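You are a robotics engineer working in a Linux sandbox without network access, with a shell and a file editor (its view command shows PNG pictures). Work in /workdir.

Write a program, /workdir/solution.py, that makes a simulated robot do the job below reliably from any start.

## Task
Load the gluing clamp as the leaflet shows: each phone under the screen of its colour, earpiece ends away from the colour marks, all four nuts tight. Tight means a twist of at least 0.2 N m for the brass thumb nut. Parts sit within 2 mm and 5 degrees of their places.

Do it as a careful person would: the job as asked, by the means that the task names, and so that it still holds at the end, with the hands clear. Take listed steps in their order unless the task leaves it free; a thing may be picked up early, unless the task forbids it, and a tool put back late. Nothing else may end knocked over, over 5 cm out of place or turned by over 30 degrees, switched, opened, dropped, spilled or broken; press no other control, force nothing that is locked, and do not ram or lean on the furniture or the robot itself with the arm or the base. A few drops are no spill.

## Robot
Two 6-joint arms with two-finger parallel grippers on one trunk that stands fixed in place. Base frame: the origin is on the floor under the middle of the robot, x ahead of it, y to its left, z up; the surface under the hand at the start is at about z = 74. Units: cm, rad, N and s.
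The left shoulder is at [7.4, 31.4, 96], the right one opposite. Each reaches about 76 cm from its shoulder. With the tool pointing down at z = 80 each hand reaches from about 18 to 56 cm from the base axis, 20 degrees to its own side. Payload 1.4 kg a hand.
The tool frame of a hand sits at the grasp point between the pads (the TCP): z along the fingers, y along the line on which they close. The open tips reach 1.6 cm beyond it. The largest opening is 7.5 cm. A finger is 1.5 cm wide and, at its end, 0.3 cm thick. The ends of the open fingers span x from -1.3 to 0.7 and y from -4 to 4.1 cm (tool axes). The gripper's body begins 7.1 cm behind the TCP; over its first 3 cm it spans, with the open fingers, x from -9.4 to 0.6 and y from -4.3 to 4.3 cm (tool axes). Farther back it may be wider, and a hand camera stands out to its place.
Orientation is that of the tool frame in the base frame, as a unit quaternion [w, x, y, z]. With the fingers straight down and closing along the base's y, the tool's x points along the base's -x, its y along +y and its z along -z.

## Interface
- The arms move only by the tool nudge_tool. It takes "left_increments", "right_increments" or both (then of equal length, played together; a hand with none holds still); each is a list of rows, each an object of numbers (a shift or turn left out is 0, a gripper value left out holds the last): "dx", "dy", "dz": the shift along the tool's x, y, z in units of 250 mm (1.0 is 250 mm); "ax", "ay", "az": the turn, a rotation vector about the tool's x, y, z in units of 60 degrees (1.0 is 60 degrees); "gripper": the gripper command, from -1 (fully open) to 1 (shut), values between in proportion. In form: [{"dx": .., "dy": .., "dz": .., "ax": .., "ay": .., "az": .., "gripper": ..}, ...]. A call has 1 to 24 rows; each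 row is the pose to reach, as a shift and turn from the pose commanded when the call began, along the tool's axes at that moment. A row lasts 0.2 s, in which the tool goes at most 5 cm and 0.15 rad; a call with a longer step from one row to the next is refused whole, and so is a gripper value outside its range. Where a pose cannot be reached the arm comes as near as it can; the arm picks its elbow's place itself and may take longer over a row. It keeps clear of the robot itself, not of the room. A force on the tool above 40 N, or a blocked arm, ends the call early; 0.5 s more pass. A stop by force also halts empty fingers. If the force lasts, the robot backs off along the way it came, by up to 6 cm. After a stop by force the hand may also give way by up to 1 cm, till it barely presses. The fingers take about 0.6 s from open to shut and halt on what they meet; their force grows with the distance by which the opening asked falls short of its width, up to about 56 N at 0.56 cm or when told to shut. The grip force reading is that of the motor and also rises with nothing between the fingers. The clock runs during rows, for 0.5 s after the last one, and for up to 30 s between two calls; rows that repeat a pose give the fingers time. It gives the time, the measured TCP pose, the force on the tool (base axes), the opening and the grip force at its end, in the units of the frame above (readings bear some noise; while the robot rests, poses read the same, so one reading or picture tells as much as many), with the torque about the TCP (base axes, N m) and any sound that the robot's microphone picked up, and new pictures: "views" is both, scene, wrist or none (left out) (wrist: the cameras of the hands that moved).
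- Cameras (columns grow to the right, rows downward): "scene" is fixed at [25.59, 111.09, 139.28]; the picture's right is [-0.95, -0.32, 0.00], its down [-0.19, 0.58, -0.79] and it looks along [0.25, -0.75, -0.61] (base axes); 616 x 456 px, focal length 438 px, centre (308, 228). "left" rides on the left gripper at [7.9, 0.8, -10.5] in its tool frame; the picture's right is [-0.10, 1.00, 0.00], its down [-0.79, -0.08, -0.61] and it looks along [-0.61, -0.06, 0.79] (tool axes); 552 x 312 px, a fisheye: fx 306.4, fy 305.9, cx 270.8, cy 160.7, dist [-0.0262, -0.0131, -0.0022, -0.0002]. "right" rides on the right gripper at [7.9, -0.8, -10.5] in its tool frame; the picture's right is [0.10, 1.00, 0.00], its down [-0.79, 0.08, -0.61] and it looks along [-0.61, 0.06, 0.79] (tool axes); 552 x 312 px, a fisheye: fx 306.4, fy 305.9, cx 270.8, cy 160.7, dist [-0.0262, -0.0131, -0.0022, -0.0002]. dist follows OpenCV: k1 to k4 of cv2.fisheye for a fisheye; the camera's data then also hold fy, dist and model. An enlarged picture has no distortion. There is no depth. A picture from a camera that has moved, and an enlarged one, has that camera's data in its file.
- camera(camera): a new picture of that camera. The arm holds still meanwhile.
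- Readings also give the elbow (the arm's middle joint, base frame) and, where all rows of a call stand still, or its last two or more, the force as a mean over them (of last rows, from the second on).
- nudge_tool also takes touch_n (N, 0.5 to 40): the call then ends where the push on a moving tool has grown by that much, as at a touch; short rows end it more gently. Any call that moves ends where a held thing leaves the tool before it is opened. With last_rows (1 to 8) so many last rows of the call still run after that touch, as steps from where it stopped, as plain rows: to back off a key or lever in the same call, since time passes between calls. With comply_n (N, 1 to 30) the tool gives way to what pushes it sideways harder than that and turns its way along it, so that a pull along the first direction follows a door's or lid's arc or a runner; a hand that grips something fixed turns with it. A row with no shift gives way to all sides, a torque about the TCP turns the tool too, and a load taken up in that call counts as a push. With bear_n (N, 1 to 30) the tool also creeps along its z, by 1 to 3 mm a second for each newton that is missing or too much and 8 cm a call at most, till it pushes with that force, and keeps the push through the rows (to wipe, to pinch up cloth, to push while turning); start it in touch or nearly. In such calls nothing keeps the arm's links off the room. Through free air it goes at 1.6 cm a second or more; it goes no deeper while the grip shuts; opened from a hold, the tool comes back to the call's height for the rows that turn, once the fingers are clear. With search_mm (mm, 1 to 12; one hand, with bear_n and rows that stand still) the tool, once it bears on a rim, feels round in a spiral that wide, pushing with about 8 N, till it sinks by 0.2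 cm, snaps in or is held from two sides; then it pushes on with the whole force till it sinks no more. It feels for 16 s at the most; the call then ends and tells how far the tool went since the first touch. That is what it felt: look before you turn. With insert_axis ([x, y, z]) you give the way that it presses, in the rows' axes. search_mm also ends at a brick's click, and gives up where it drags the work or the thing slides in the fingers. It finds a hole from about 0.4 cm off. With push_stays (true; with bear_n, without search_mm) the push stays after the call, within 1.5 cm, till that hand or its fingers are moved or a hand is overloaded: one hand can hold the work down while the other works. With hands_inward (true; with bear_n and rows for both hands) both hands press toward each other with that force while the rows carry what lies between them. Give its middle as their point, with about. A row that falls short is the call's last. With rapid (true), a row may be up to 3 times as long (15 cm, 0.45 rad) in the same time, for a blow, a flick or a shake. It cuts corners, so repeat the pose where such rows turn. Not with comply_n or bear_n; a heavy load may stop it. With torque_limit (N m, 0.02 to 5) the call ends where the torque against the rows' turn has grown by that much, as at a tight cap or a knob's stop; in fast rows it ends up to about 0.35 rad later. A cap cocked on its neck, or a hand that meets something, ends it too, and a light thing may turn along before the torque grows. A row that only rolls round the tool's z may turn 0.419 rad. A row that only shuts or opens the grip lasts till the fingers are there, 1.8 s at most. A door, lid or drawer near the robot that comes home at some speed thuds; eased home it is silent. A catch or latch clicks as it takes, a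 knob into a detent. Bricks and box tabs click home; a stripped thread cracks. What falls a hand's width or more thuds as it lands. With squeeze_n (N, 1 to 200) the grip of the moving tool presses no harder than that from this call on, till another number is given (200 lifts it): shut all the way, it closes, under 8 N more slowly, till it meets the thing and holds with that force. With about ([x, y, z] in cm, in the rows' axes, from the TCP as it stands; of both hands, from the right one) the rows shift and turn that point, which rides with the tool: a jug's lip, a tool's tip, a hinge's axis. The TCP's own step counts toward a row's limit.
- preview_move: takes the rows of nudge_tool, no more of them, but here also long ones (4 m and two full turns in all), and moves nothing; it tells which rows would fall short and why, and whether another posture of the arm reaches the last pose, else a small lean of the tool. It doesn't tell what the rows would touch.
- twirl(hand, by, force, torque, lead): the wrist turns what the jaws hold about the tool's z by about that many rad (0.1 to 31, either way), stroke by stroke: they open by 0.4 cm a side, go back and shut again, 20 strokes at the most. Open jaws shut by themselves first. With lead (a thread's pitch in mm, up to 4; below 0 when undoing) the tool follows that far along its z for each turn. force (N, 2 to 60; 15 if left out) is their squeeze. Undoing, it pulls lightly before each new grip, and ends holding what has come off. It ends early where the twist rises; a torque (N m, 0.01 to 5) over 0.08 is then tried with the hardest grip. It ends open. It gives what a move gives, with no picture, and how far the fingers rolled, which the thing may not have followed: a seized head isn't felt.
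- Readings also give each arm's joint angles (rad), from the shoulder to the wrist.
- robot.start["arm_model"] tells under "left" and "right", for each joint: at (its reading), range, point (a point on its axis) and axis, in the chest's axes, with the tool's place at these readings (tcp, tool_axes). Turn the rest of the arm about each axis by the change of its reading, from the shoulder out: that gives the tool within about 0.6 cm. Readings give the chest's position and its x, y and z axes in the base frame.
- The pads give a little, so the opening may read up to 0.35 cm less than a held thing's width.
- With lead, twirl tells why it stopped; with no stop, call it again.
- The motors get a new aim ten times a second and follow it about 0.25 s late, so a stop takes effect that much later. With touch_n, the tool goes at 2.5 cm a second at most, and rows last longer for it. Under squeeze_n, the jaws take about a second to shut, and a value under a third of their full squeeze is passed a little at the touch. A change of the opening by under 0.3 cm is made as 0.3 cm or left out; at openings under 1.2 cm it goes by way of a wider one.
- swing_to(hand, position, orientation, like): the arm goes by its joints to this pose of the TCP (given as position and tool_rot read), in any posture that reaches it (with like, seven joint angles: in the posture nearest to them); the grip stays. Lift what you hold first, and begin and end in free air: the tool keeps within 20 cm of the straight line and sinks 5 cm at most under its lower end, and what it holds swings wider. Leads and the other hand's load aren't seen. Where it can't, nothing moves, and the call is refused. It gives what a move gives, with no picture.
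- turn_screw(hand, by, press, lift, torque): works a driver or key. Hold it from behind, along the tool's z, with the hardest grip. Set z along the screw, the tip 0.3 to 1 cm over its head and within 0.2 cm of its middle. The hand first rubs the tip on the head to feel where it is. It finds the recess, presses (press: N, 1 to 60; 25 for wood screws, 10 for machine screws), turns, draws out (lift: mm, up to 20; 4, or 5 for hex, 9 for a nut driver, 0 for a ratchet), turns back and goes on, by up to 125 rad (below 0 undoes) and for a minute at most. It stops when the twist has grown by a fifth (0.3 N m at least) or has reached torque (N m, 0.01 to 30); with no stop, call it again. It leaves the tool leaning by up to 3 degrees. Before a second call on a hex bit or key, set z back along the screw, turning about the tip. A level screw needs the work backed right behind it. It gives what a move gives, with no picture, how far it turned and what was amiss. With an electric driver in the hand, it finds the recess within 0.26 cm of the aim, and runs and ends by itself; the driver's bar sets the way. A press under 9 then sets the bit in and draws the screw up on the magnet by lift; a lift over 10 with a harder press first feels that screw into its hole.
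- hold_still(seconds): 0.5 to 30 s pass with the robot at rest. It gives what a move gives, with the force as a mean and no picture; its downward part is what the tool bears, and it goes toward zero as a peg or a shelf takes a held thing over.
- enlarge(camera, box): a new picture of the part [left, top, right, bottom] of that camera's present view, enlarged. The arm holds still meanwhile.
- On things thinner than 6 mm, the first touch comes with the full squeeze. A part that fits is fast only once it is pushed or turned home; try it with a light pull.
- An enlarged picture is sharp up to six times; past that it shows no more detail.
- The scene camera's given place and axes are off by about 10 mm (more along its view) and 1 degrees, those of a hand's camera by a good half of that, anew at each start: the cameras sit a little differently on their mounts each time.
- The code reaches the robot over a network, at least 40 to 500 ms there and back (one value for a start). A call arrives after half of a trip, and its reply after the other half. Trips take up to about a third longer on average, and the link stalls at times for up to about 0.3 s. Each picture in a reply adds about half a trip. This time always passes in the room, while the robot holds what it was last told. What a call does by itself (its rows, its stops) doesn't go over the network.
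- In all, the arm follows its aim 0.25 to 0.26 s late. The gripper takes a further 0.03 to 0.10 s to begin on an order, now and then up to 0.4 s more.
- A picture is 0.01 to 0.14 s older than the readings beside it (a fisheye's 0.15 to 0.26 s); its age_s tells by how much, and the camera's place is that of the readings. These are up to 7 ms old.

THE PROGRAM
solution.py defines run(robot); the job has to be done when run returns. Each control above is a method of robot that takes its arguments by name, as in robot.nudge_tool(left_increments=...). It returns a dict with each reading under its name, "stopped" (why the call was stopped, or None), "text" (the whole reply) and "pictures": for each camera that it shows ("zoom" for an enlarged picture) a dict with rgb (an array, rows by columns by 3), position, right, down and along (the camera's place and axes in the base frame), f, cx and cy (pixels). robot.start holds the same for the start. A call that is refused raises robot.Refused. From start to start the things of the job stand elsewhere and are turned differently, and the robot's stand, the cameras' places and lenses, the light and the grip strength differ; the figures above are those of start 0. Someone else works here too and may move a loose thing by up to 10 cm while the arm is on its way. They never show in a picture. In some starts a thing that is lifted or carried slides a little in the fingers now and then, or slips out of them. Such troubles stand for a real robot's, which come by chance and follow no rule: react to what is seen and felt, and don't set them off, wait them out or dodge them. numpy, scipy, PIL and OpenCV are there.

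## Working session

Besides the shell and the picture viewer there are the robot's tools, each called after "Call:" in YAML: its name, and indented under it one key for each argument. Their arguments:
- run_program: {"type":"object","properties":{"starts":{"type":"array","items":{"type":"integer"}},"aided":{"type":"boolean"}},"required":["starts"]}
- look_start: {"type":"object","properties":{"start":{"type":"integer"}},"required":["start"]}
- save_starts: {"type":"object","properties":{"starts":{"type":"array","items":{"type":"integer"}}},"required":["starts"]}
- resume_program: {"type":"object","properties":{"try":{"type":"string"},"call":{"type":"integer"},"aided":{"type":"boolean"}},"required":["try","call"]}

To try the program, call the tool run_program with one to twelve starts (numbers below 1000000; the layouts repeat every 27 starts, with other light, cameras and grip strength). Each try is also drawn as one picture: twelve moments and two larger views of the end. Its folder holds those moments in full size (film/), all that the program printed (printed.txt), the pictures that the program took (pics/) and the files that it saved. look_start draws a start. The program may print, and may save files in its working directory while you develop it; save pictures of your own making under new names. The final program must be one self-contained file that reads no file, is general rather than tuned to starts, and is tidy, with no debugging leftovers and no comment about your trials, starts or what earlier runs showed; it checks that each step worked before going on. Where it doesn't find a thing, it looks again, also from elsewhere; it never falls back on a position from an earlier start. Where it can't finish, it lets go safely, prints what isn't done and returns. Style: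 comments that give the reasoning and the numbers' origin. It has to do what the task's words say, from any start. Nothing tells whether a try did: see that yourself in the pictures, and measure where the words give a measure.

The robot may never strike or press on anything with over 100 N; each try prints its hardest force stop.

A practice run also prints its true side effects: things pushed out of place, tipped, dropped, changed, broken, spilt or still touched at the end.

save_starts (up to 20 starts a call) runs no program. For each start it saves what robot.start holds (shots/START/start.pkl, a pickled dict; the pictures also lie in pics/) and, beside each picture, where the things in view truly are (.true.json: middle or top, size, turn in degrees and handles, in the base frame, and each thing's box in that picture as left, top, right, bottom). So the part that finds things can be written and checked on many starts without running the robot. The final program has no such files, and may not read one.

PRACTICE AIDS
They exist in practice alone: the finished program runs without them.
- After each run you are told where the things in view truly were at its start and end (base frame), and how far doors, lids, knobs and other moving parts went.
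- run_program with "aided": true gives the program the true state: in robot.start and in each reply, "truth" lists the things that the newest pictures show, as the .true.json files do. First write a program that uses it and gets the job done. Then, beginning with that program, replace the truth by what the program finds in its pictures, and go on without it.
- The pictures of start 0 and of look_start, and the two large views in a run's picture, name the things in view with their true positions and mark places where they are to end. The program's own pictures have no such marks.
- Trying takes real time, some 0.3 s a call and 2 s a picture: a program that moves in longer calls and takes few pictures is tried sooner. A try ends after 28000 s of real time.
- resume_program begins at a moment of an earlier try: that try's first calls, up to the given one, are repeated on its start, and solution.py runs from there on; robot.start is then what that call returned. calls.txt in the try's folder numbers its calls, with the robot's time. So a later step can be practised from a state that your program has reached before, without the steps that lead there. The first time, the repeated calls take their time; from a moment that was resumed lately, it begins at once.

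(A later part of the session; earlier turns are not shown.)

```bash
cd /workdir && wc -l src/* && cat src/10_geom.py src/20_shapes.py src/40_kin.py src/50_arm.py
```

```text
   151 src/10_geom.py
   224 src/20_shapes.py
   248 src/30_vision.py
    60 src/40_kin.py
   339 src/50_arm.py
   355 src/60_bench.py
   357 src/70_hands.py
   174 src/80_nuts.py
   291 src/90_job.py
  2199 total
from contextlib import suppress
from functools import lru_cache

import cv2
import numpy as np
from scipy.optimize import least_squares
from scipy.spatial import ConvexHull
from scipy.spatial.transform import Rotation

DEG = np.pi / 180
UP = np.array([0.0, 0.0, 1.0])


# ---------------------------------------------------------------- geometry

def rot(vector):
    return cv2.Rodrigues(np.array(vector, float))[0]


def rotvec(R):
    return Rotation.from_matrix(R).as_rotvec()


def pose(p=(0, 0, 0), R=np.eye(3)):
    T = np.eye(4)
    T[:3, :3], T[:3, 3] = R, p
    return T


def shift(x=0.0, y=0.0, z=0.0):
    return pose((x, y, z))


def turn(x=0.0, y=0.0, z=0.0):
    return pose(R=rot((x, y, z)))


def flat(x, y, z, yaw=0.0):
    return pose((x, y, z), rot((0, 0, yaw)))


def lifted(T, height):
    return shift(z=height) @ T


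def inv(T):
    return pose(-T[:3, :3].T @ T[:3, 3], T[:3, :3].T)


def apply(T, points):
    return np.asarray(points, float) @ T[:3, :3].T + T[:3, 3]


def gap(A, B):
    """Shift and rotation vector that take pose A to pose B, in the axes both are given in."""
    return np.r_[B[:3, 3] - A[:3, 3], rotvec(B[:3, :3] @ A[:3, :3].T)]


def moved(T, d):
    return pose(T[:3, 3] + d[:3], rot(d[3:]) @ T[:3, :3])


def heading(T):
    return np.arctan2(T[1, 0], T[0, 0])


def slope(T):
    return np.arccos(np.clip(T[2, 2], -1, 1))


def wrap(angle, period=2 * np.pi):
    return (angle + period / 2) % period - period / 2


def norm(v):
    return np.linalg.norm(v, axis=-1)


def unit(v):
    return v / np.maximum(norm(v), 1e-12)[..., None]


def ramp(x, zero, one):
    return np.clip((x - zero) / (one - zero), 0, 1)


def grid(u0, u1, v0, v1, step):
    """Cell centres that fill a rectangle."""
    u, v = [np.linspace(a, b, 2 * max(1, round(abs(b - a) / step)) + 1)[1::2] for a, b in ((u0, u1), (v0, v1))]
    return np.stack(np.meshgrid(u, v), -1).reshape(-1, 2)


def frame(a, b, width, step):
    """Points in a band of that width outside the rectangle of half sides a and b."""
    sides = [grid(-a, a, b, b + width, step), grid(a, a + width, -b, b, step)]
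    return np.vstack(sides + [-s for s in sides])


def circle(radius, n=24, centre=(0, 0)):
    t = np.arange(n) * 2 * np.pi / n
    return radius * np.c_[np.cos(t), np.sin(t)] + centre


def prism(outline, z0, z1):
    return [(u, v, z) for u, v in outline for z in (z0, z1)]


CORNERS = [(su, sv) for su in (-1, 1) for sv in (-1, 1)]


def rounded(a, b, r=0.0):
    arc = np.linspace(0, np.pi / 2, 4 if r else 1)
    return [(su * (a - r + r * np.cos(t)), sv * (b - r + r * np.sin(t))) for su, sv in CORNERS for t in arc]


class Solid:
    """A convex body: it has an outline, and it hides what lies behind it."""

    def __init__(self, vertices, tint=None, room=np.inf):
        self.vertices, self.tint, self.room = np.array(vertices, float), tint, room
        hull = ConvexHull(self.vertices)
        self.faces = hull.equations
        self.planes = np.unique(self.faces.round(6), axis=0)
        self.edges = np.array([(tri[k - 1], tri[k - 2], f, other[k])
                               for f, (tri, other) in enumerate(zip(hull.simplices, hull.neighbors))
                               for k in range(3)
                               if other[k] > f and self.faces[f, :3] @ self.faces[other[k], :3] < 1 - 1e-6])

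    def outline(self, eye):
        """Ends and outward directions of the edges between faces turned to and from the eye."""
        front = self.faces[:, :3] @ eye + self.faces[:, 3] > 0
        a, b, f, g = self.edges[front[self.edges[:, 2]] != front[self.edges[:, 3]]].T
        return self.vertices[a], self.vertices[b], self.faces[f, :3] + self.faces[g, :3]

    def creases(self, eye):
        """The same for the square edges between two faces that are both turned to the eye."""
        front = self.faces[:, :3] @ eye + self.faces[:, 3] > 0.5
        f, g = self.edges[:, 2:].T
        a, b, f, g = self.edges[front[f] & front[g] & ((self.faces[f] * self.faces[g])[:, :3].sum(1) < 0.1)].T
        return self.vertices[a], self.vertices[b], self.faces[f, :3] - self.faces[g, :3]

    def hides(self, eye, points, margin, far=1.0):
        """Whether the sight lines to the points, up to `far` times their length, pass through."""
        start = self.planes[:, :3] @ eye + self.planes[:, 3] - margin
        rate = (points - eye) @ self.planes[:, :3].T
        t = -start / np.where(np.abs(rate) < 1e-9, 1e-9, rate)
        return np.where(rate < 0, t, 0).max(1).clip(0) < np.minimum(np.where(rate < 0, 99, t).min(1), far)

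    def clearance(self, points):
        """A lower bound of each point's distance; below 0 inside."""
        return (points @ self.planes[:, :3].T + self.planes[:, 3]).max(1)


# ---------------------------------------------------------------- the parts

class Shape:
    """What a thing looks like. Its origin is the middle of its top face, u runs along it, w up."""

    def __init__(self, name, half, thick, period=2 * np.pi):
        self.name, self.half, self.thick, self.period = name, np.array(half), thick, period
        self.kind = name.split()[-1]
        # Height of the top face over the table as laid out: the mat is 0.4 thick, a screen's stand 0.85.
        self.top = thick + (1.25 if self.kind == 'screen' else 0.4)
        self.solids, self.lines, self.patches = [], [], []
        a, b = half
        skin = circle(a, 16) if period == 0 else np.vstack([frame(a - 0.1, b - 0.1, 0.2, 0.5), grid(-a, a, -b, b, 1.0)])
        self.skin = np.c_[skin, np.zeros(len(skin))]

    def solid(self, vertices, tint=None, room=np.inf):
        """`room` is how far an edge is from the next one that it could be taken for."""
        self.solids.append(Solid(vertices, tint, room))

    def line(self, a, b, outward, tint, room=np.inf):
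        """A printed edge, with more of the tint on its inner side."""
        self.lines.append((np.array(a, float), np.array(b, float), np.array(outward, float), tint, room))

    def rectangle(self, u0, u1, v0, v1, tint, room=np.inf, trim=0.1, w=0.02):
        for u, out in ((u0, -1), (u1, 1)):
            self.line((u, v0 + trim, w), (u, v1 - trim, w), (out, 0, 0), tint, room)
        for v, out in ((v0, -1), (v1, 1)):
            self.line((u0 + trim, v, w), (u1 - trim, v, w), (0, out, 0), tint, room)

    def ring(self, centre, radius, tint, room=np.inf, w=0.0):
        for d in circle(1, 12):
            middle, side = np.r_[centre + radius * d, w], 0.24 * radius * np.array([-d[1], d[0], 0])
            self.line(middle - side, middle + side, (*d, 0), tint, room)

    def patch(self, colour, weight, points):
        """Points that show the colour class, or with a weight below 0 do not."""
        self.patches.append((colour, weight, np.c_[points, np.zeros(len(points))]))

    def edge_points(self, eye, step, blur):
        """Points along the edges that the eye sees, with direction, outward direction and tint."""
        edges = [(*line[:4], -1) for line in self.lines if line[4] > blur]
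        for i, solid in enumerate(self.solids):
            if solid.tint and solid.room > blur:
                edges += [(*edge, solid.tint, i) for edge in zip(*solid.outline(eye))]
        if self.kind in ('pad', 'platen', 'nut') and blur < 0.2:
            edges += [(*edge, 'any', 0) for edge in zip(*self.solids[0].creases(eye))]
        a, b, out, tint, owner = map(np.array, zip(*edges))
        count = np.floor(norm(b - a) / step + 0.7).astype(int)
        e = np.repeat(np.arange(len(a)), count)
        t = (np.arange(len(e)) - np.repeat(np.cumsum(count) - count, count) + 0.5) / count[e]
        points, keep = a[e] + t[:, None] * (b - a)[e], np.ones(len(e), bool)
        # An outline in front of another solid of the same thing has no contrast, so it goes too.
        far = np.where(owner[e] < 0, 0.985, 9.0)
        for i, solid in enumerate(self.solids):
            keep &= ~solid.hides(eye, points, 0.02, far) | (owner[e] == i)
        e = e[keep]
        return points[keep], unit(b - a)[e], out[e], tint[e]


# All sizes below are in cm and were measured in enlarged pictures of the parts.
COLOURS = ('white', 'gold', 'blue')
PHONE_HALF = {'white': (5.8, 2.8), 'gold': (6.2, 2.95), 'blue': (6.6, 3.1)}
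NEST_V = {'white': 8.4, 'gold': 0.0, 'blue': -8.4}
STUD_U, STUD_V, STUD_TOP = 3.6, 13.3, 5.1
FACE = 0.35  # tool x of the fingers' side that faces the camera; the tip ends 1.3 behind it
TIP = np.array([0.15, 0, 1.8])  # the point between the fingers that meets a table first, in the tool frame
RIM_TINT = {'white': 'light', 'gold': 'gold', 'blue': 'blue'}


def own_colour(shape, colour, points, weight):
    for other, cast in (('gold', 'warm'), ('blue', 'cool')):
        shape.patch(cast, weight if other == colour else -0.6 * weight, points)


def make_phone(colour):
    """u points to the earpiece end, which has the large board with the white chip."""
    a, b = PHONE_HALF[colour]
    shape = Shape(colour + ' phone', (a, b), 0.62)
    shape.solid(prism(rounded(a, b), -0.62, 0), RIM_TINT[colour], 0.25)
    lip = [(0, 0), (0.15, 0), (0.08, 0.22), (0, 0.22)]
    for su, sv in CORNERS:
        shape.solid([(su * (a - d), sv * (b - s), z) for d, z in lip for s in (0, 1.73)], RIM_TINT[colour], 0.12)
        shape.solid([(su * (a - s), sv * (b - d), z) for d, z in lip for s in (0, 1.73)], RIM_TINT[colour], 0.12)
    # The print scales with the phone: battery, flex strip, large board, small board and chip.
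    battery, strip, large, small, chip = np.array([
        (-0.694, 0.387, -0.370, 0.773), (-0.755, 0.425, -0.701, -0.479), (0.464, 0.869, -0.775, 0.774),
        (-0.888, -0.760, -0.739, 0.738), (0.539, 0.795, 0.087, 0.669)]) * (a, a, b, b)
    for box, tint in ((battery, 'dark'), (strip, 'gold'), (large, 'dark'), (small, 'dark'), (chip, 'light')):
        shape.rectangle(*box, tint)
    for inset, tint in ((0.242, 'dark'), (0.436, 'light')):
        shape.rectangle(inset - a, a - inset, inset - b, b - inset, tint, 0.19, 0.2)
    shape.patch('black', 1.0, grid(*battery, 0.3))
    shape.patch('black', -0.4, grid(*chip, 0.3))
    shape.patch('black', -0.3, grid(*strip, 0.3))
    shape.patch('black', -0.3, frame(a + 0.2, b + 0.2, 0.5, 0.3))
    shape.patch('gold', 1.0, grid(*strip, 0.3))
    shape.patch('gold', -1.0, grid(*battery, 0.3))
    own_colour(shape, colour, frame(a - 0.2, b - 0.2, 0.16, 0.3), 0.8)
    return shape


def make_screen(colour):
    """u points to the earpiece slot; the other end has the round button."""
    a, b = np.array(PHONE_HALF[colour]) - 0.2
    shape = Shape(colour + ' screen', (a, b), 0.3)
    shape.solid(prism(rounded(a, b), -0.3, 0), 'any', 0.27)
    display = (-0.7445 * a, 0.778 * a, -0.899 * b, 0.899 * b)
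    # The display lacks the bezel's colour; mere darkness would also fit the blue bezel's outer edge.
    shape.rectangle(*display, {'white': 'dark', 'gold': 'blue', 'blue': 'gold'}[colour])
    shape.rectangle(0.873 * a, 0.899 * a, -0.24 * b, 0.24 * b, 'dark', 0.3, 0.03)
    shape.ring((-0.879 * a, 0), 0.165 * b, 'any', 0.3, 0.02)
    bezel = np.vstack([grid(s * 0.8 * a, s * 0.98 * a, -0.95 * b, 0.95 * b, 0.3) for s in (-1, 1)])
    shape.patch('black', 1.0, grid(*display, 0.3))
    shape.patch('black', -0.7, bezel)
    shape.patch('black', -0.3, frame(a, b, 0.5, 0.3))
    own_colour(shape, colour, bezel, 0.7)
    shape.patch('mat', -0.5, bezel)
    return shape


def make_slab(name, a, b, thick, corner, colour, tint):
    shape = Shape(name, (a, b), thick, np.pi)
    shape.solid(prism(rounded(a, b, corner), -thick, 0), tint)
    shape.patch(colour, 0.5, grid(-a, a, -b, b, 0.3))
    shape.patch(colour, 0.5, frame(a - 0.8, b - 0.8, 0.6, 0.3))
    shape.patch(colour, -1.0, frame(a + 0.3, b + 0.3, 0.7, 0.3))
    return shape


def make_pad(width=5.2):
    """In a grip the foam narrows, along its whole length, to the fingers' opening."""
    return make_slab('pad', 5.6, width / 2, 0.8, 0.4, 'orange', 'orange')


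def make_bar():
    """It is 2.2 wide, but its rounded edges make it look 0.03 narrower."""
    shape = make_slab('bar', 14.5, 1.085, 1.0, 0.25, 'red', 'red')
    for end in (-1, 1):
        shape.ring((end * STUD_V, 0), 0.475, 'any', 0.4)
        shape.line((end * 14.5, -0.8, 0.02), (end * 14.5, 0.8, 0.02), (end, 0, 0), 'any')
        shape.patch('red', -0.3, grid(end * 14.9, end * 15.9, -1.1, 1.1, 0.3))
        shape.patch('red', 0.3, grid(end * 11.5, end * 14.3, -0.9, 0.9, 0.3))
    return shape


def make_nut():
    shape = Shape('nut', (1.3, 1.3), 1.4, 0)
    shape.solid(prism(circle(1.3), -0.9, 0), 'any')
    shape.solid(prism(circle(0.8), -1.4, -0.9))
    shape.ring((0, 0), 0.42, 'any', 0.4)
    shape.patch('brass', 1.0, np.vstack([circle(r) for r in (0.65, 0.9, 1.15)]))
    shape.patch('brass', -1.0, np.vstack([circle(r) for r in (2.0, 2.3)]))
    return shape


def make_bed():
    """u points away from the colour marks."""
    shape = Shape('bed', (8.25, 14.5), 1.4)
    shape.rectangle(-8.25, 8.25, -14.5, 14.5, 'steel', 0.6, 0.8, 0)
    stop = [(0, 0), (0.5, 0), (0.5, 0.4), (0.15, 0.4), (0, 0.25)]
    stops, around = [], []
    for colour, v in NEST_V.items():
        a, b = np.array(PHONE_HALF[colour]) + 0.04
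        for su, sv in CORNERS:
            shape.solid([(su * (a + d), v + sv * (b + s), z) for d, z in stop for s in (-1.3, 0.5)], 'dark')
            shape.solid([(su * (a + s), v + sv * (b + d), z) for d, z in stop for s in (-1.3, 0)], 'dark')
            stops += [(su * (a + 0.25), v + sv * (b - s)) for s in (-0.25, 0.2, 0.6, 1.0)]
            stops += [(su * (a - s), v + sv * (b + 0.25)) for s in (0.2, 0.6, 1.0)]
            around += [(su * (a + 0.3), v + sv * (b - 2.0)), (su * (a - 2.1), v + sv * (b + 0.7))]
        shape.rectangle(-8.1, -7.5, v - 1.4, v + 1.4, RIM_TINT[colour], trim=0.05, w=0)
        if colour != 'white':
            shape.patch(colour, 0.3, grid(-8.0, -7.6, v - 1.2, v + 1.2, 0.3))
            shape.patch(colour, -0.3, grid(7.6, 8.0, v - 1.2, v + 1.2, 0.3))
    for su, sv in CORNERS:
        centre = (su * STUD_U, sv * STUD_V)
        shape.solid(prism(circle(0.4, 24, centre), 0, STUD_TOP - 0.24)
                    + [(*p, STUD_TOP) for p in circle(0.23, 24, centre)], 'any')
        shape.skin = np.vstack([shape.skin] + [(*p, w) for p in circle(0.4, 8, centre) for w in (1, 2, 3, 4, STUD_TOP)])
    shape.skin = np.vstack([shape.skin, np.c_[stops, np.full(len(stops), 0.4)]])
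    shape.patch('dim', 1.0, stops)
    shape.patch('dim', -1.0, around)
    shape.patch('mat', -0.4, frame(7.0, 12.8, 1.0, 0.5))
    shape.patch('mat', 0.4, grid(-10.5, -9.0, -14, 14, 0.5))
    return shape


def make_fingers(opening):
    """Both fingers in the tool frame: bodies that hide and collide, and the outline of the tips."""
    shape = Shape('fingers', (0, 0), 0)
< truncated lines 354-503 >
...[:6], self.errors)

    @property
    def T(self):
        return self.true(self.q)

    def slack(self, q, bend=0.3):
        """How far the joints are from their ends, less room to command past the friction, in rad.

        The elbow keeps a bend; 0.3 rad of it costs only 0.6 cm of reach.
        """
        straight = -np.angle(self.chain.links[1] / self.chain.links[0])
        return min((q - self.chain.low).min() - 0.04, (self.chain.high - q).min() - 0.04, q[2] - straight - bend)

    def headroom(self, T, opening=7.5):
        """How far the hand is from where the robot's own body stops it or blocks its view.

        As preview_move shows, five balls on the hand keep off the trunk's beam and the arm's column.
        """
        read = self.chain.forward(self.solve(T))
        balls = np.array([(8.2, 0, -11.7, 3.6)] + [(x, side * (opening / 2 + y), z, radius) for side in (-1, 1)
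                                                   for x, y, z, radius in ((-7.5, 0.45, -5.4, 3.8), (-1, 0.95, -3.2, 3.3))])
        centres, tip = apply(read, balls[:, :3]), apply(read, TIP)
        beam = norm(np.maximum(np.abs(centres) - (14.8, 42, 83.9), 0))
        column = norm((centres - self.chain.base)[:, :2]) - 7
        # Where the line of sight to the fingertips passes the beam's top.
        x, y, _ = tip + (centres[0] - tip) * ramp(85, tip[2], max(centres[0, 2], tip[2] + 0.1))
        return min((np.minimum(beam, column) - balls[:, 3]).min() - 0.6, max(x - 18.5, abs(y) - 46))

    def reaches(self, T, bend=0.3):
        return self.slack(self.solve(T), bend) > 0 and self.headroom(T) > 0

    def within_reach(self, T, bend=0.3):
        """The pose, shifted toward the arm's base or away from it as far as it has to be."""
        inward = unit((self.chain.base - T[:3, 3]) * (1, 1, 0))
        shifted = (shift(*d * inward) @ T for d in sorted(np.arange(-10, 30, 0.5), key=abs))
        return next((near for near in shifted if self.reaches(near, bend)), T)

    def polar(self, azimuth, radius, z, yaw=0, tilt=0):
        """A pose about the arm's base; angles are in degrees, toward the robot's middle."""
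        inward = -np.sign(self.chain.base[1]) * DEG
        return (pose(self.chain.base) @ turn(z=inward * azimuth) @ shift(radius, 0, z)
                @ tool_axes(inward * yaw, tilt * DEG))

    def bearing(self, point):
        x, y = (point - self.chain.base)[:2]
        return np.arctan2(y, x)

    def view(self, point, distance, yaw, tilt=0.0):
        """A pose that shows the point in the free part of the picture, 0.2 rad above the fingertips."""
        return pose(point) @ tool_axes(yaw, tilt) @ pose(-apply(self.mount, distance * unit(np.array([0, -0.2, 1]))))

    def sync(self):
        """Rows count from the commanded pose, which is unknown after a stop; this sets it anew."""
        T = self.chain.forward(self.q)
        self.aim, (x, y, z, w) = self.q, Rotation.from_matrix(T[:3, :3]).as_quat()
        with suppress(self.robot.Refused):
            self.take(self.robot.swing_to(hand=self.side, position=T[:3, 3].tolist(), orientation=[w, x, y, z]))

    def row(self, aim):
        step = inv(self.chain.forward(self.aim)) @ self.chain.forward(aim)
        values = np.r_[step[:3, 3] / 25, rotvec(step[:3, :3]) / (60 * DEG)].tolist()
        return dict(zip(('dx', 'dy', 'dz', 'ax', 'ay', 'az'), values))

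    def play(self, aims, opening=None, **options):
        """One row for each set of joint angles, or more where a step would be too long."""
        if self.aim is None:
            self.sync()
        steps = [self.aim]
        for aim in np.clip(aims, self.chain.low + 0.005, self.chain.high - 0.005):
            d = gap(self.chain.forward(steps[-1]), self.chain.forward(aim))
            steps += list(np.linspace(steps[-1], aim, int(max(norm(d[:3]) / 4.5, norm(d[3:]) / 0.14)) + 2)[1:])
        jaws = {} if opening is None else {'gripper': float(np.clip(1 - opening / 3.75, -1, 1))}
        for first in range(1, len(steps), 24):
            part = steps[first:first + 24]
            rows = [{**self.row(aim), **jaws} for aim in part]
            try:
                self.take(self.robot.nudge_tool(**{self.side + '_increments': rows}, **options))
            except self.robot.Refused as refusal:
                self.aim = None
                raise Trouble(f'the {self.side} arm refused a move: {refusal}')
            fault = self.reply['stopped'] or [text for key, text in self.reply.items() if 'out of reach' in key]
            self.aim = None if fault else part[-1]
            if fault:
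                raise (Trouble if self.reply['stopped'] else Short)(f'the {self.side} arm stopped: {fault}')

    def path(self, a, b, speed):
        """Rows from a to b: the TCP goes straight, eased at both ends, and turns as the joints would."""
        A, B = self.true(a), self.true(b)
        swing = np.abs(b - a)
        n = int(1.5 * max(norm(B[:3, 3] - A[:3, 3]) / speed, norm(swing[[0, 4, 5]]) / 0.14,
                          abs((b - a)[1:4].sum()) / 0.14)) + 2
        rows = []
        for t in (1 - np.cos(np.pi * np.arange(1, n) / n)) / 2:
            T = self.true(a + t * (b - a))
            q = self.solve(pose(A[:3, 3] + t * (B - A)[:3, 3], T[:3, :3]))
            rows.append(q if self.slack(q) > -0.1 else a + t * (b - a))
        return rows + [b]

    def friction(self, q):
        """The shoulder's grows with its load, and so with the reach; BAND holds at 42 cm."""
        radius = norm((self.chain.forward(q)[:3, 3] - self.chain.base)[:2])
        return self.band * (1, max(radius, 30) / 42, 1, 1, 1, 1)

    def learn(self, miss, sense, gain):
        """Corrects by what turns in these senses fell short. Loads change often, the friction hardly."""
        miss = gain * np.abs(sense) * miss.clip(-0.8 * DEG, 0.8 * DEG)
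        self.bias = np.clip(self.bias + miss, self.BIAS - DEG, self.BIAS + DEG)
        self.band = np.clip(self.band + 0.25 * sense * miss, 0.6 * self.BAND, 1.6 * self.BAND)

    @property
    def rest(self):
        """The command under which no joint creeps, and the arm neither presses nor springs when a load goes."""
        return self.q + self.bias

    def lead(self, rows):
        """Adds the friction to each joint in the sense in which it last turned; also gives the last senses."""
        aims, mark, sense = [], self.q, np.zeros(6)
        for q in rows:
            turned = np.abs(q - mark) > 0.1 * DEG
            sense, mark = np.where(turned, np.sign(q - mark), sense), np.where(turned, q, mark)
            aims.append(q + self.bias + sense * self.friction(q))
        return aims, sense

    def joints_for(self, goal):
        q = self.solve(goal)
        if self.slack(q) < -0.12:
            raise Trouble(f'the {self.side} arm does not reach {goal[:3, 3].round(1)}')
        return q

    def rows_through(self, goals, speed):
        rows = [self.q]
        for goal in goals:
            rows += self.path(rows[-1], self.joints_for(goal), speed)
        return rows[1:]

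    def follow(self, rows, **options):
        """Runs through the joint angles and comes to rest."""
        track = np.array([self.q, *rows])
        aims, sense = self.lead(rows)
        self.play(aims + aims[-1:] * 2, **options)
        # Only a joint that ends on a long turn in one sense shows how it trails.
        self.learn(track[-1] - self.q, sense * (sense * (track[-1] - track[-4:][0]) > 2 * DEG), 0.25)

    def go(self, *goals, speed=4.0, **options):
        """Moves through the poses at up to `speed` cm a row."""
        rows = self.rows_through(goals, speed)
        try:
            self.follow(rows, **options)
        except Short:
            # A row on the way that fell short of the robot's own body does no harm if the goal is reached.
            self.follow(self.rows_through(goals[-1:], speed), **options)
        note('go', self.side, rows[-1], 'miss', (self.q - rows[-1]) / DEG, gap(goals[-1], self.T)[:3])  # dev

    def hop(self, q):
        """Rises, first by the shoulder alone so as to drag nothing, and comes down onto the joint angles.

        Every joint ends on a turn in a known sense, which repeats to about 0.07 cm.
        """
        away, friction = np.sign(self.HOP), self.friction(q)
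        self.play([self.rest - self.SHOULDER * (friction + 2 * DEG)] * 2
                  + [q + self.bias - away * friction + share * (self.HOP + 2 * away * friction)
                     for share in (1, 1, 1, 0.83, 0.67, 0.5, 0.33, 0.17, 0, 0, 0)])
        self.learn(q - self.q, -away, 0.5)
        note('hop', (self.q - q) / DEG, gap(self.true(q), self.T)[:3], self.bias / DEG, self.band / DEG)  # dev

    def pulse(self, turns):
        """Turns joints by less than their friction: a pulse moves one by about half its excess."""
        before, sense = self.q, np.sign(turns)
        which = (sense > 0).astype(int), range(6)
        self.play([self.rest + sense * self.kick[which] + turns / 0.55, self.rest, self.rest])
        short = sense * (turns - (self.q - before))
        stuck = sense * (self.q - before) < 0.04 * DEG
        self.kick[which] += np.where(stuck & (sense != 0), 0.12 * DEG, np.clip(0.6 * short, -0.15 * DEG, 0.1 * DEG))
        self.kick = self.kick.clip(0.6 * self.KICK, 1.5 * self.KICK)
        note('pulse', turns / DEG, (self.q - before) / DEG)  # dev

    def turns_to(self, held, goal):
        """Turns of the shoulder and the wrist that give a frame on the tool the goal's place and heading."""
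        T, joints, turns = self.T @ held, [1, 3, 4, 5], np.zeros(6)
        J = np.array([gap(T, self.true(self.q + d) @ held) for d in 1e-4 * np.eye(6)[joints]]).T / 1e-4
        turns[joints] = np.linalg.solve(J[[0, 1, 2, 5]], gap(T, goal)[[0, 1, 2, 5]])
        return turns

    def line_up(self, held, goal, height, within):
        """Sets the arm so that the shoulder alone will lower a frame on the tool onto the goal.

        Hops bring it near, and pulses of the wrist `within` so many cm. Tells whether it had to move.
        """
        over, hops, moves = self.joints_for(goal @ inv(held)) - self.shoulder_turn(height), 0, 0
        while moves < 8:
            turns = self.turns_to(held, goal)
            askew = norm(gap(goal, self.true(self.q + turns) @ held)[3:]) > 0.025 or abs(turns[3:]).max() > 2 * DEG
            # The levers, in cm, by which the wrist's joints move the ends of a part.
            turns *= np.abs(turns) * (0, 0, 0, 30, 24, 12) > within
            if hops < 3 and (askew or not -0.45 < (self.T @ held - goal)[2, 3] - height < 0.7):
                hops += 1
                self.hop(over)
            elif turns.any():
                self.pulse(turns.clip(-3 * DEG, 3 * DEG))
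            else:
                break
            moves += 1
        return moves > 0

    def shoulder_turn(self, depth):
        return self.SHOULDER * 0.01 * depth / (self.T - self.true(self.q + 0.01 * self.SHOULDER))[2, 3]

    def lower(self, depth):
        """Sinks by the shoulder alone, a little past the depth: the soft arm then presses with 1 to 3 N."""
        # From rest, the shoulder needs 0.8 degrees more than its friction to set off.
        push = self.SHOULDER * (np.maximum(self.shoulder_turn(depth) + 0.3 * DEG, 0.9 * DEG) + self.friction(self.q))
        before = self.T  # dev
        self.play(self.rest + np.outer((0.5, 0.7, 0.85, 1, 1, 1), push))
        note('lower', depth, push[1] / DEG, gap(before, self.T), self.reply[self.side + '_ft_force'])  # dev

    def lower_further(self, depth):
        """While its command still leads, the shoulder follows in steps as small as 0.3 degrees."""
        self.play([self.aim + self.shoulder_turn(depth)] * 2)

    def wiggle(self, size):
        """Works the tool that many cm to and fro in a star, under the standing push, so that a hole finds its stud.

        The swivel and the wrist's pitch do it, on levers of about 48 and 22 cm: they have little friction.
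        """
        middle, joints, aims = self.aim, np.eye(6)[[0, 3]], []
        for way, share in (((1, 0), 1), ((0, 1), 1), ((1, 1), 0.8), ((1, -1), 0.8), ((1, 1), 0.2)):
            swing = way * (self.band[[0, 3]] + share * size / np.array([48, 22])) @ joints
            aims += [middle + swing] * 2 + [middle - swing] * 2
        before = self.T  # dev
        self.play(aims + [middle] * 2)
        note('wiggle', size, gap(before, self.T) * [1, 1, 1, 57, 57, 57])  # dev

    def drag(self, way):
        """Pulls a heavy thing along. The arm is soft, so each joint is commanded ahead by all that it has lagged."""
        start, lead, length = self.T, np.zeros(6), norm(way)
        for _ in range(30):
            done = (self.T - start)[:3, 3] @ unit(way)
            if done > length - 0.25 or np.abs(lead).max() > 0.45:
                break
            q = self.solve(shift(*unit(way) * min(done + 0.8, length)) @ start)
            with suppress(Short):
                self.play([q + self.bias + lead] * 3)
            lead += 0.9 * (q - self.q)
            note('drag', done, lead / DEG, gap(start, self.T) * [1, 1, 1, 57, 57, 57], self.reply[self.side + '_ft_force'])  # dev
        with suppress(Short):
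            self.play([self.rest + share * lead for share in (0.6, 0.3, 0, 0)])

    def relax(self):
        self.play([self.rest])

    def grip(self, opening, squeeze=200):
        # An arm that is held back by what it grips counts as falling short.
        with suppress(Short):
            self.play([self.rest if self.aim is None else self.aim], opening, squeeze_n=squeeze)

    def look(self, box=None):
        if box is None:
            reply, name = self.robot.camera(camera=self.side), self.side
        else:
            reply, name = self.robot.enlarge(camera=self.side, box=[int(v) for v in box]), 'zoom'
        picture = Picture(reply['pictures'][name])
        picture.arm, picture.q, picture.opening = self, self.q, self.opening
        picture.n = LOG and LOG.n  # dev
        return self.locate(picture)

    def settle_in(self, pictures):
        """Takes the white balance from the mat, and the camera's place from the fingers in its view."""
        self.mat, fingers = mat_colour(pictures), make_fingers(self.opening)
        for picture in pictures:
            picture.T, picture.hand = self.given_mount, []
        found = max((fit(pictures, fingers, shift(x, y), 0.4, (0.5, 0.5, 0.008, 0.008))
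                     for x, y in grid(-0.9, 0.9, -0.9, 0.9, 0.45)), key=lambda s: s.share)
        note('fingers', self.side, found.share, gap(np.eye(4), found.T))  # dev
        if found.share > 0.5:
            self.mount = inv(found.T) @ self.given_mount

    def locate(self, picture):
        """Gives a picture its camera's pose by the errors as now known."""
        T = self.true(picture.q)
        picture.T, picture.mat = T @ self.mount, self.mat
        picture.hand = [(body, T) for body in finger_bodies(picture.opening)]
        return picture
```

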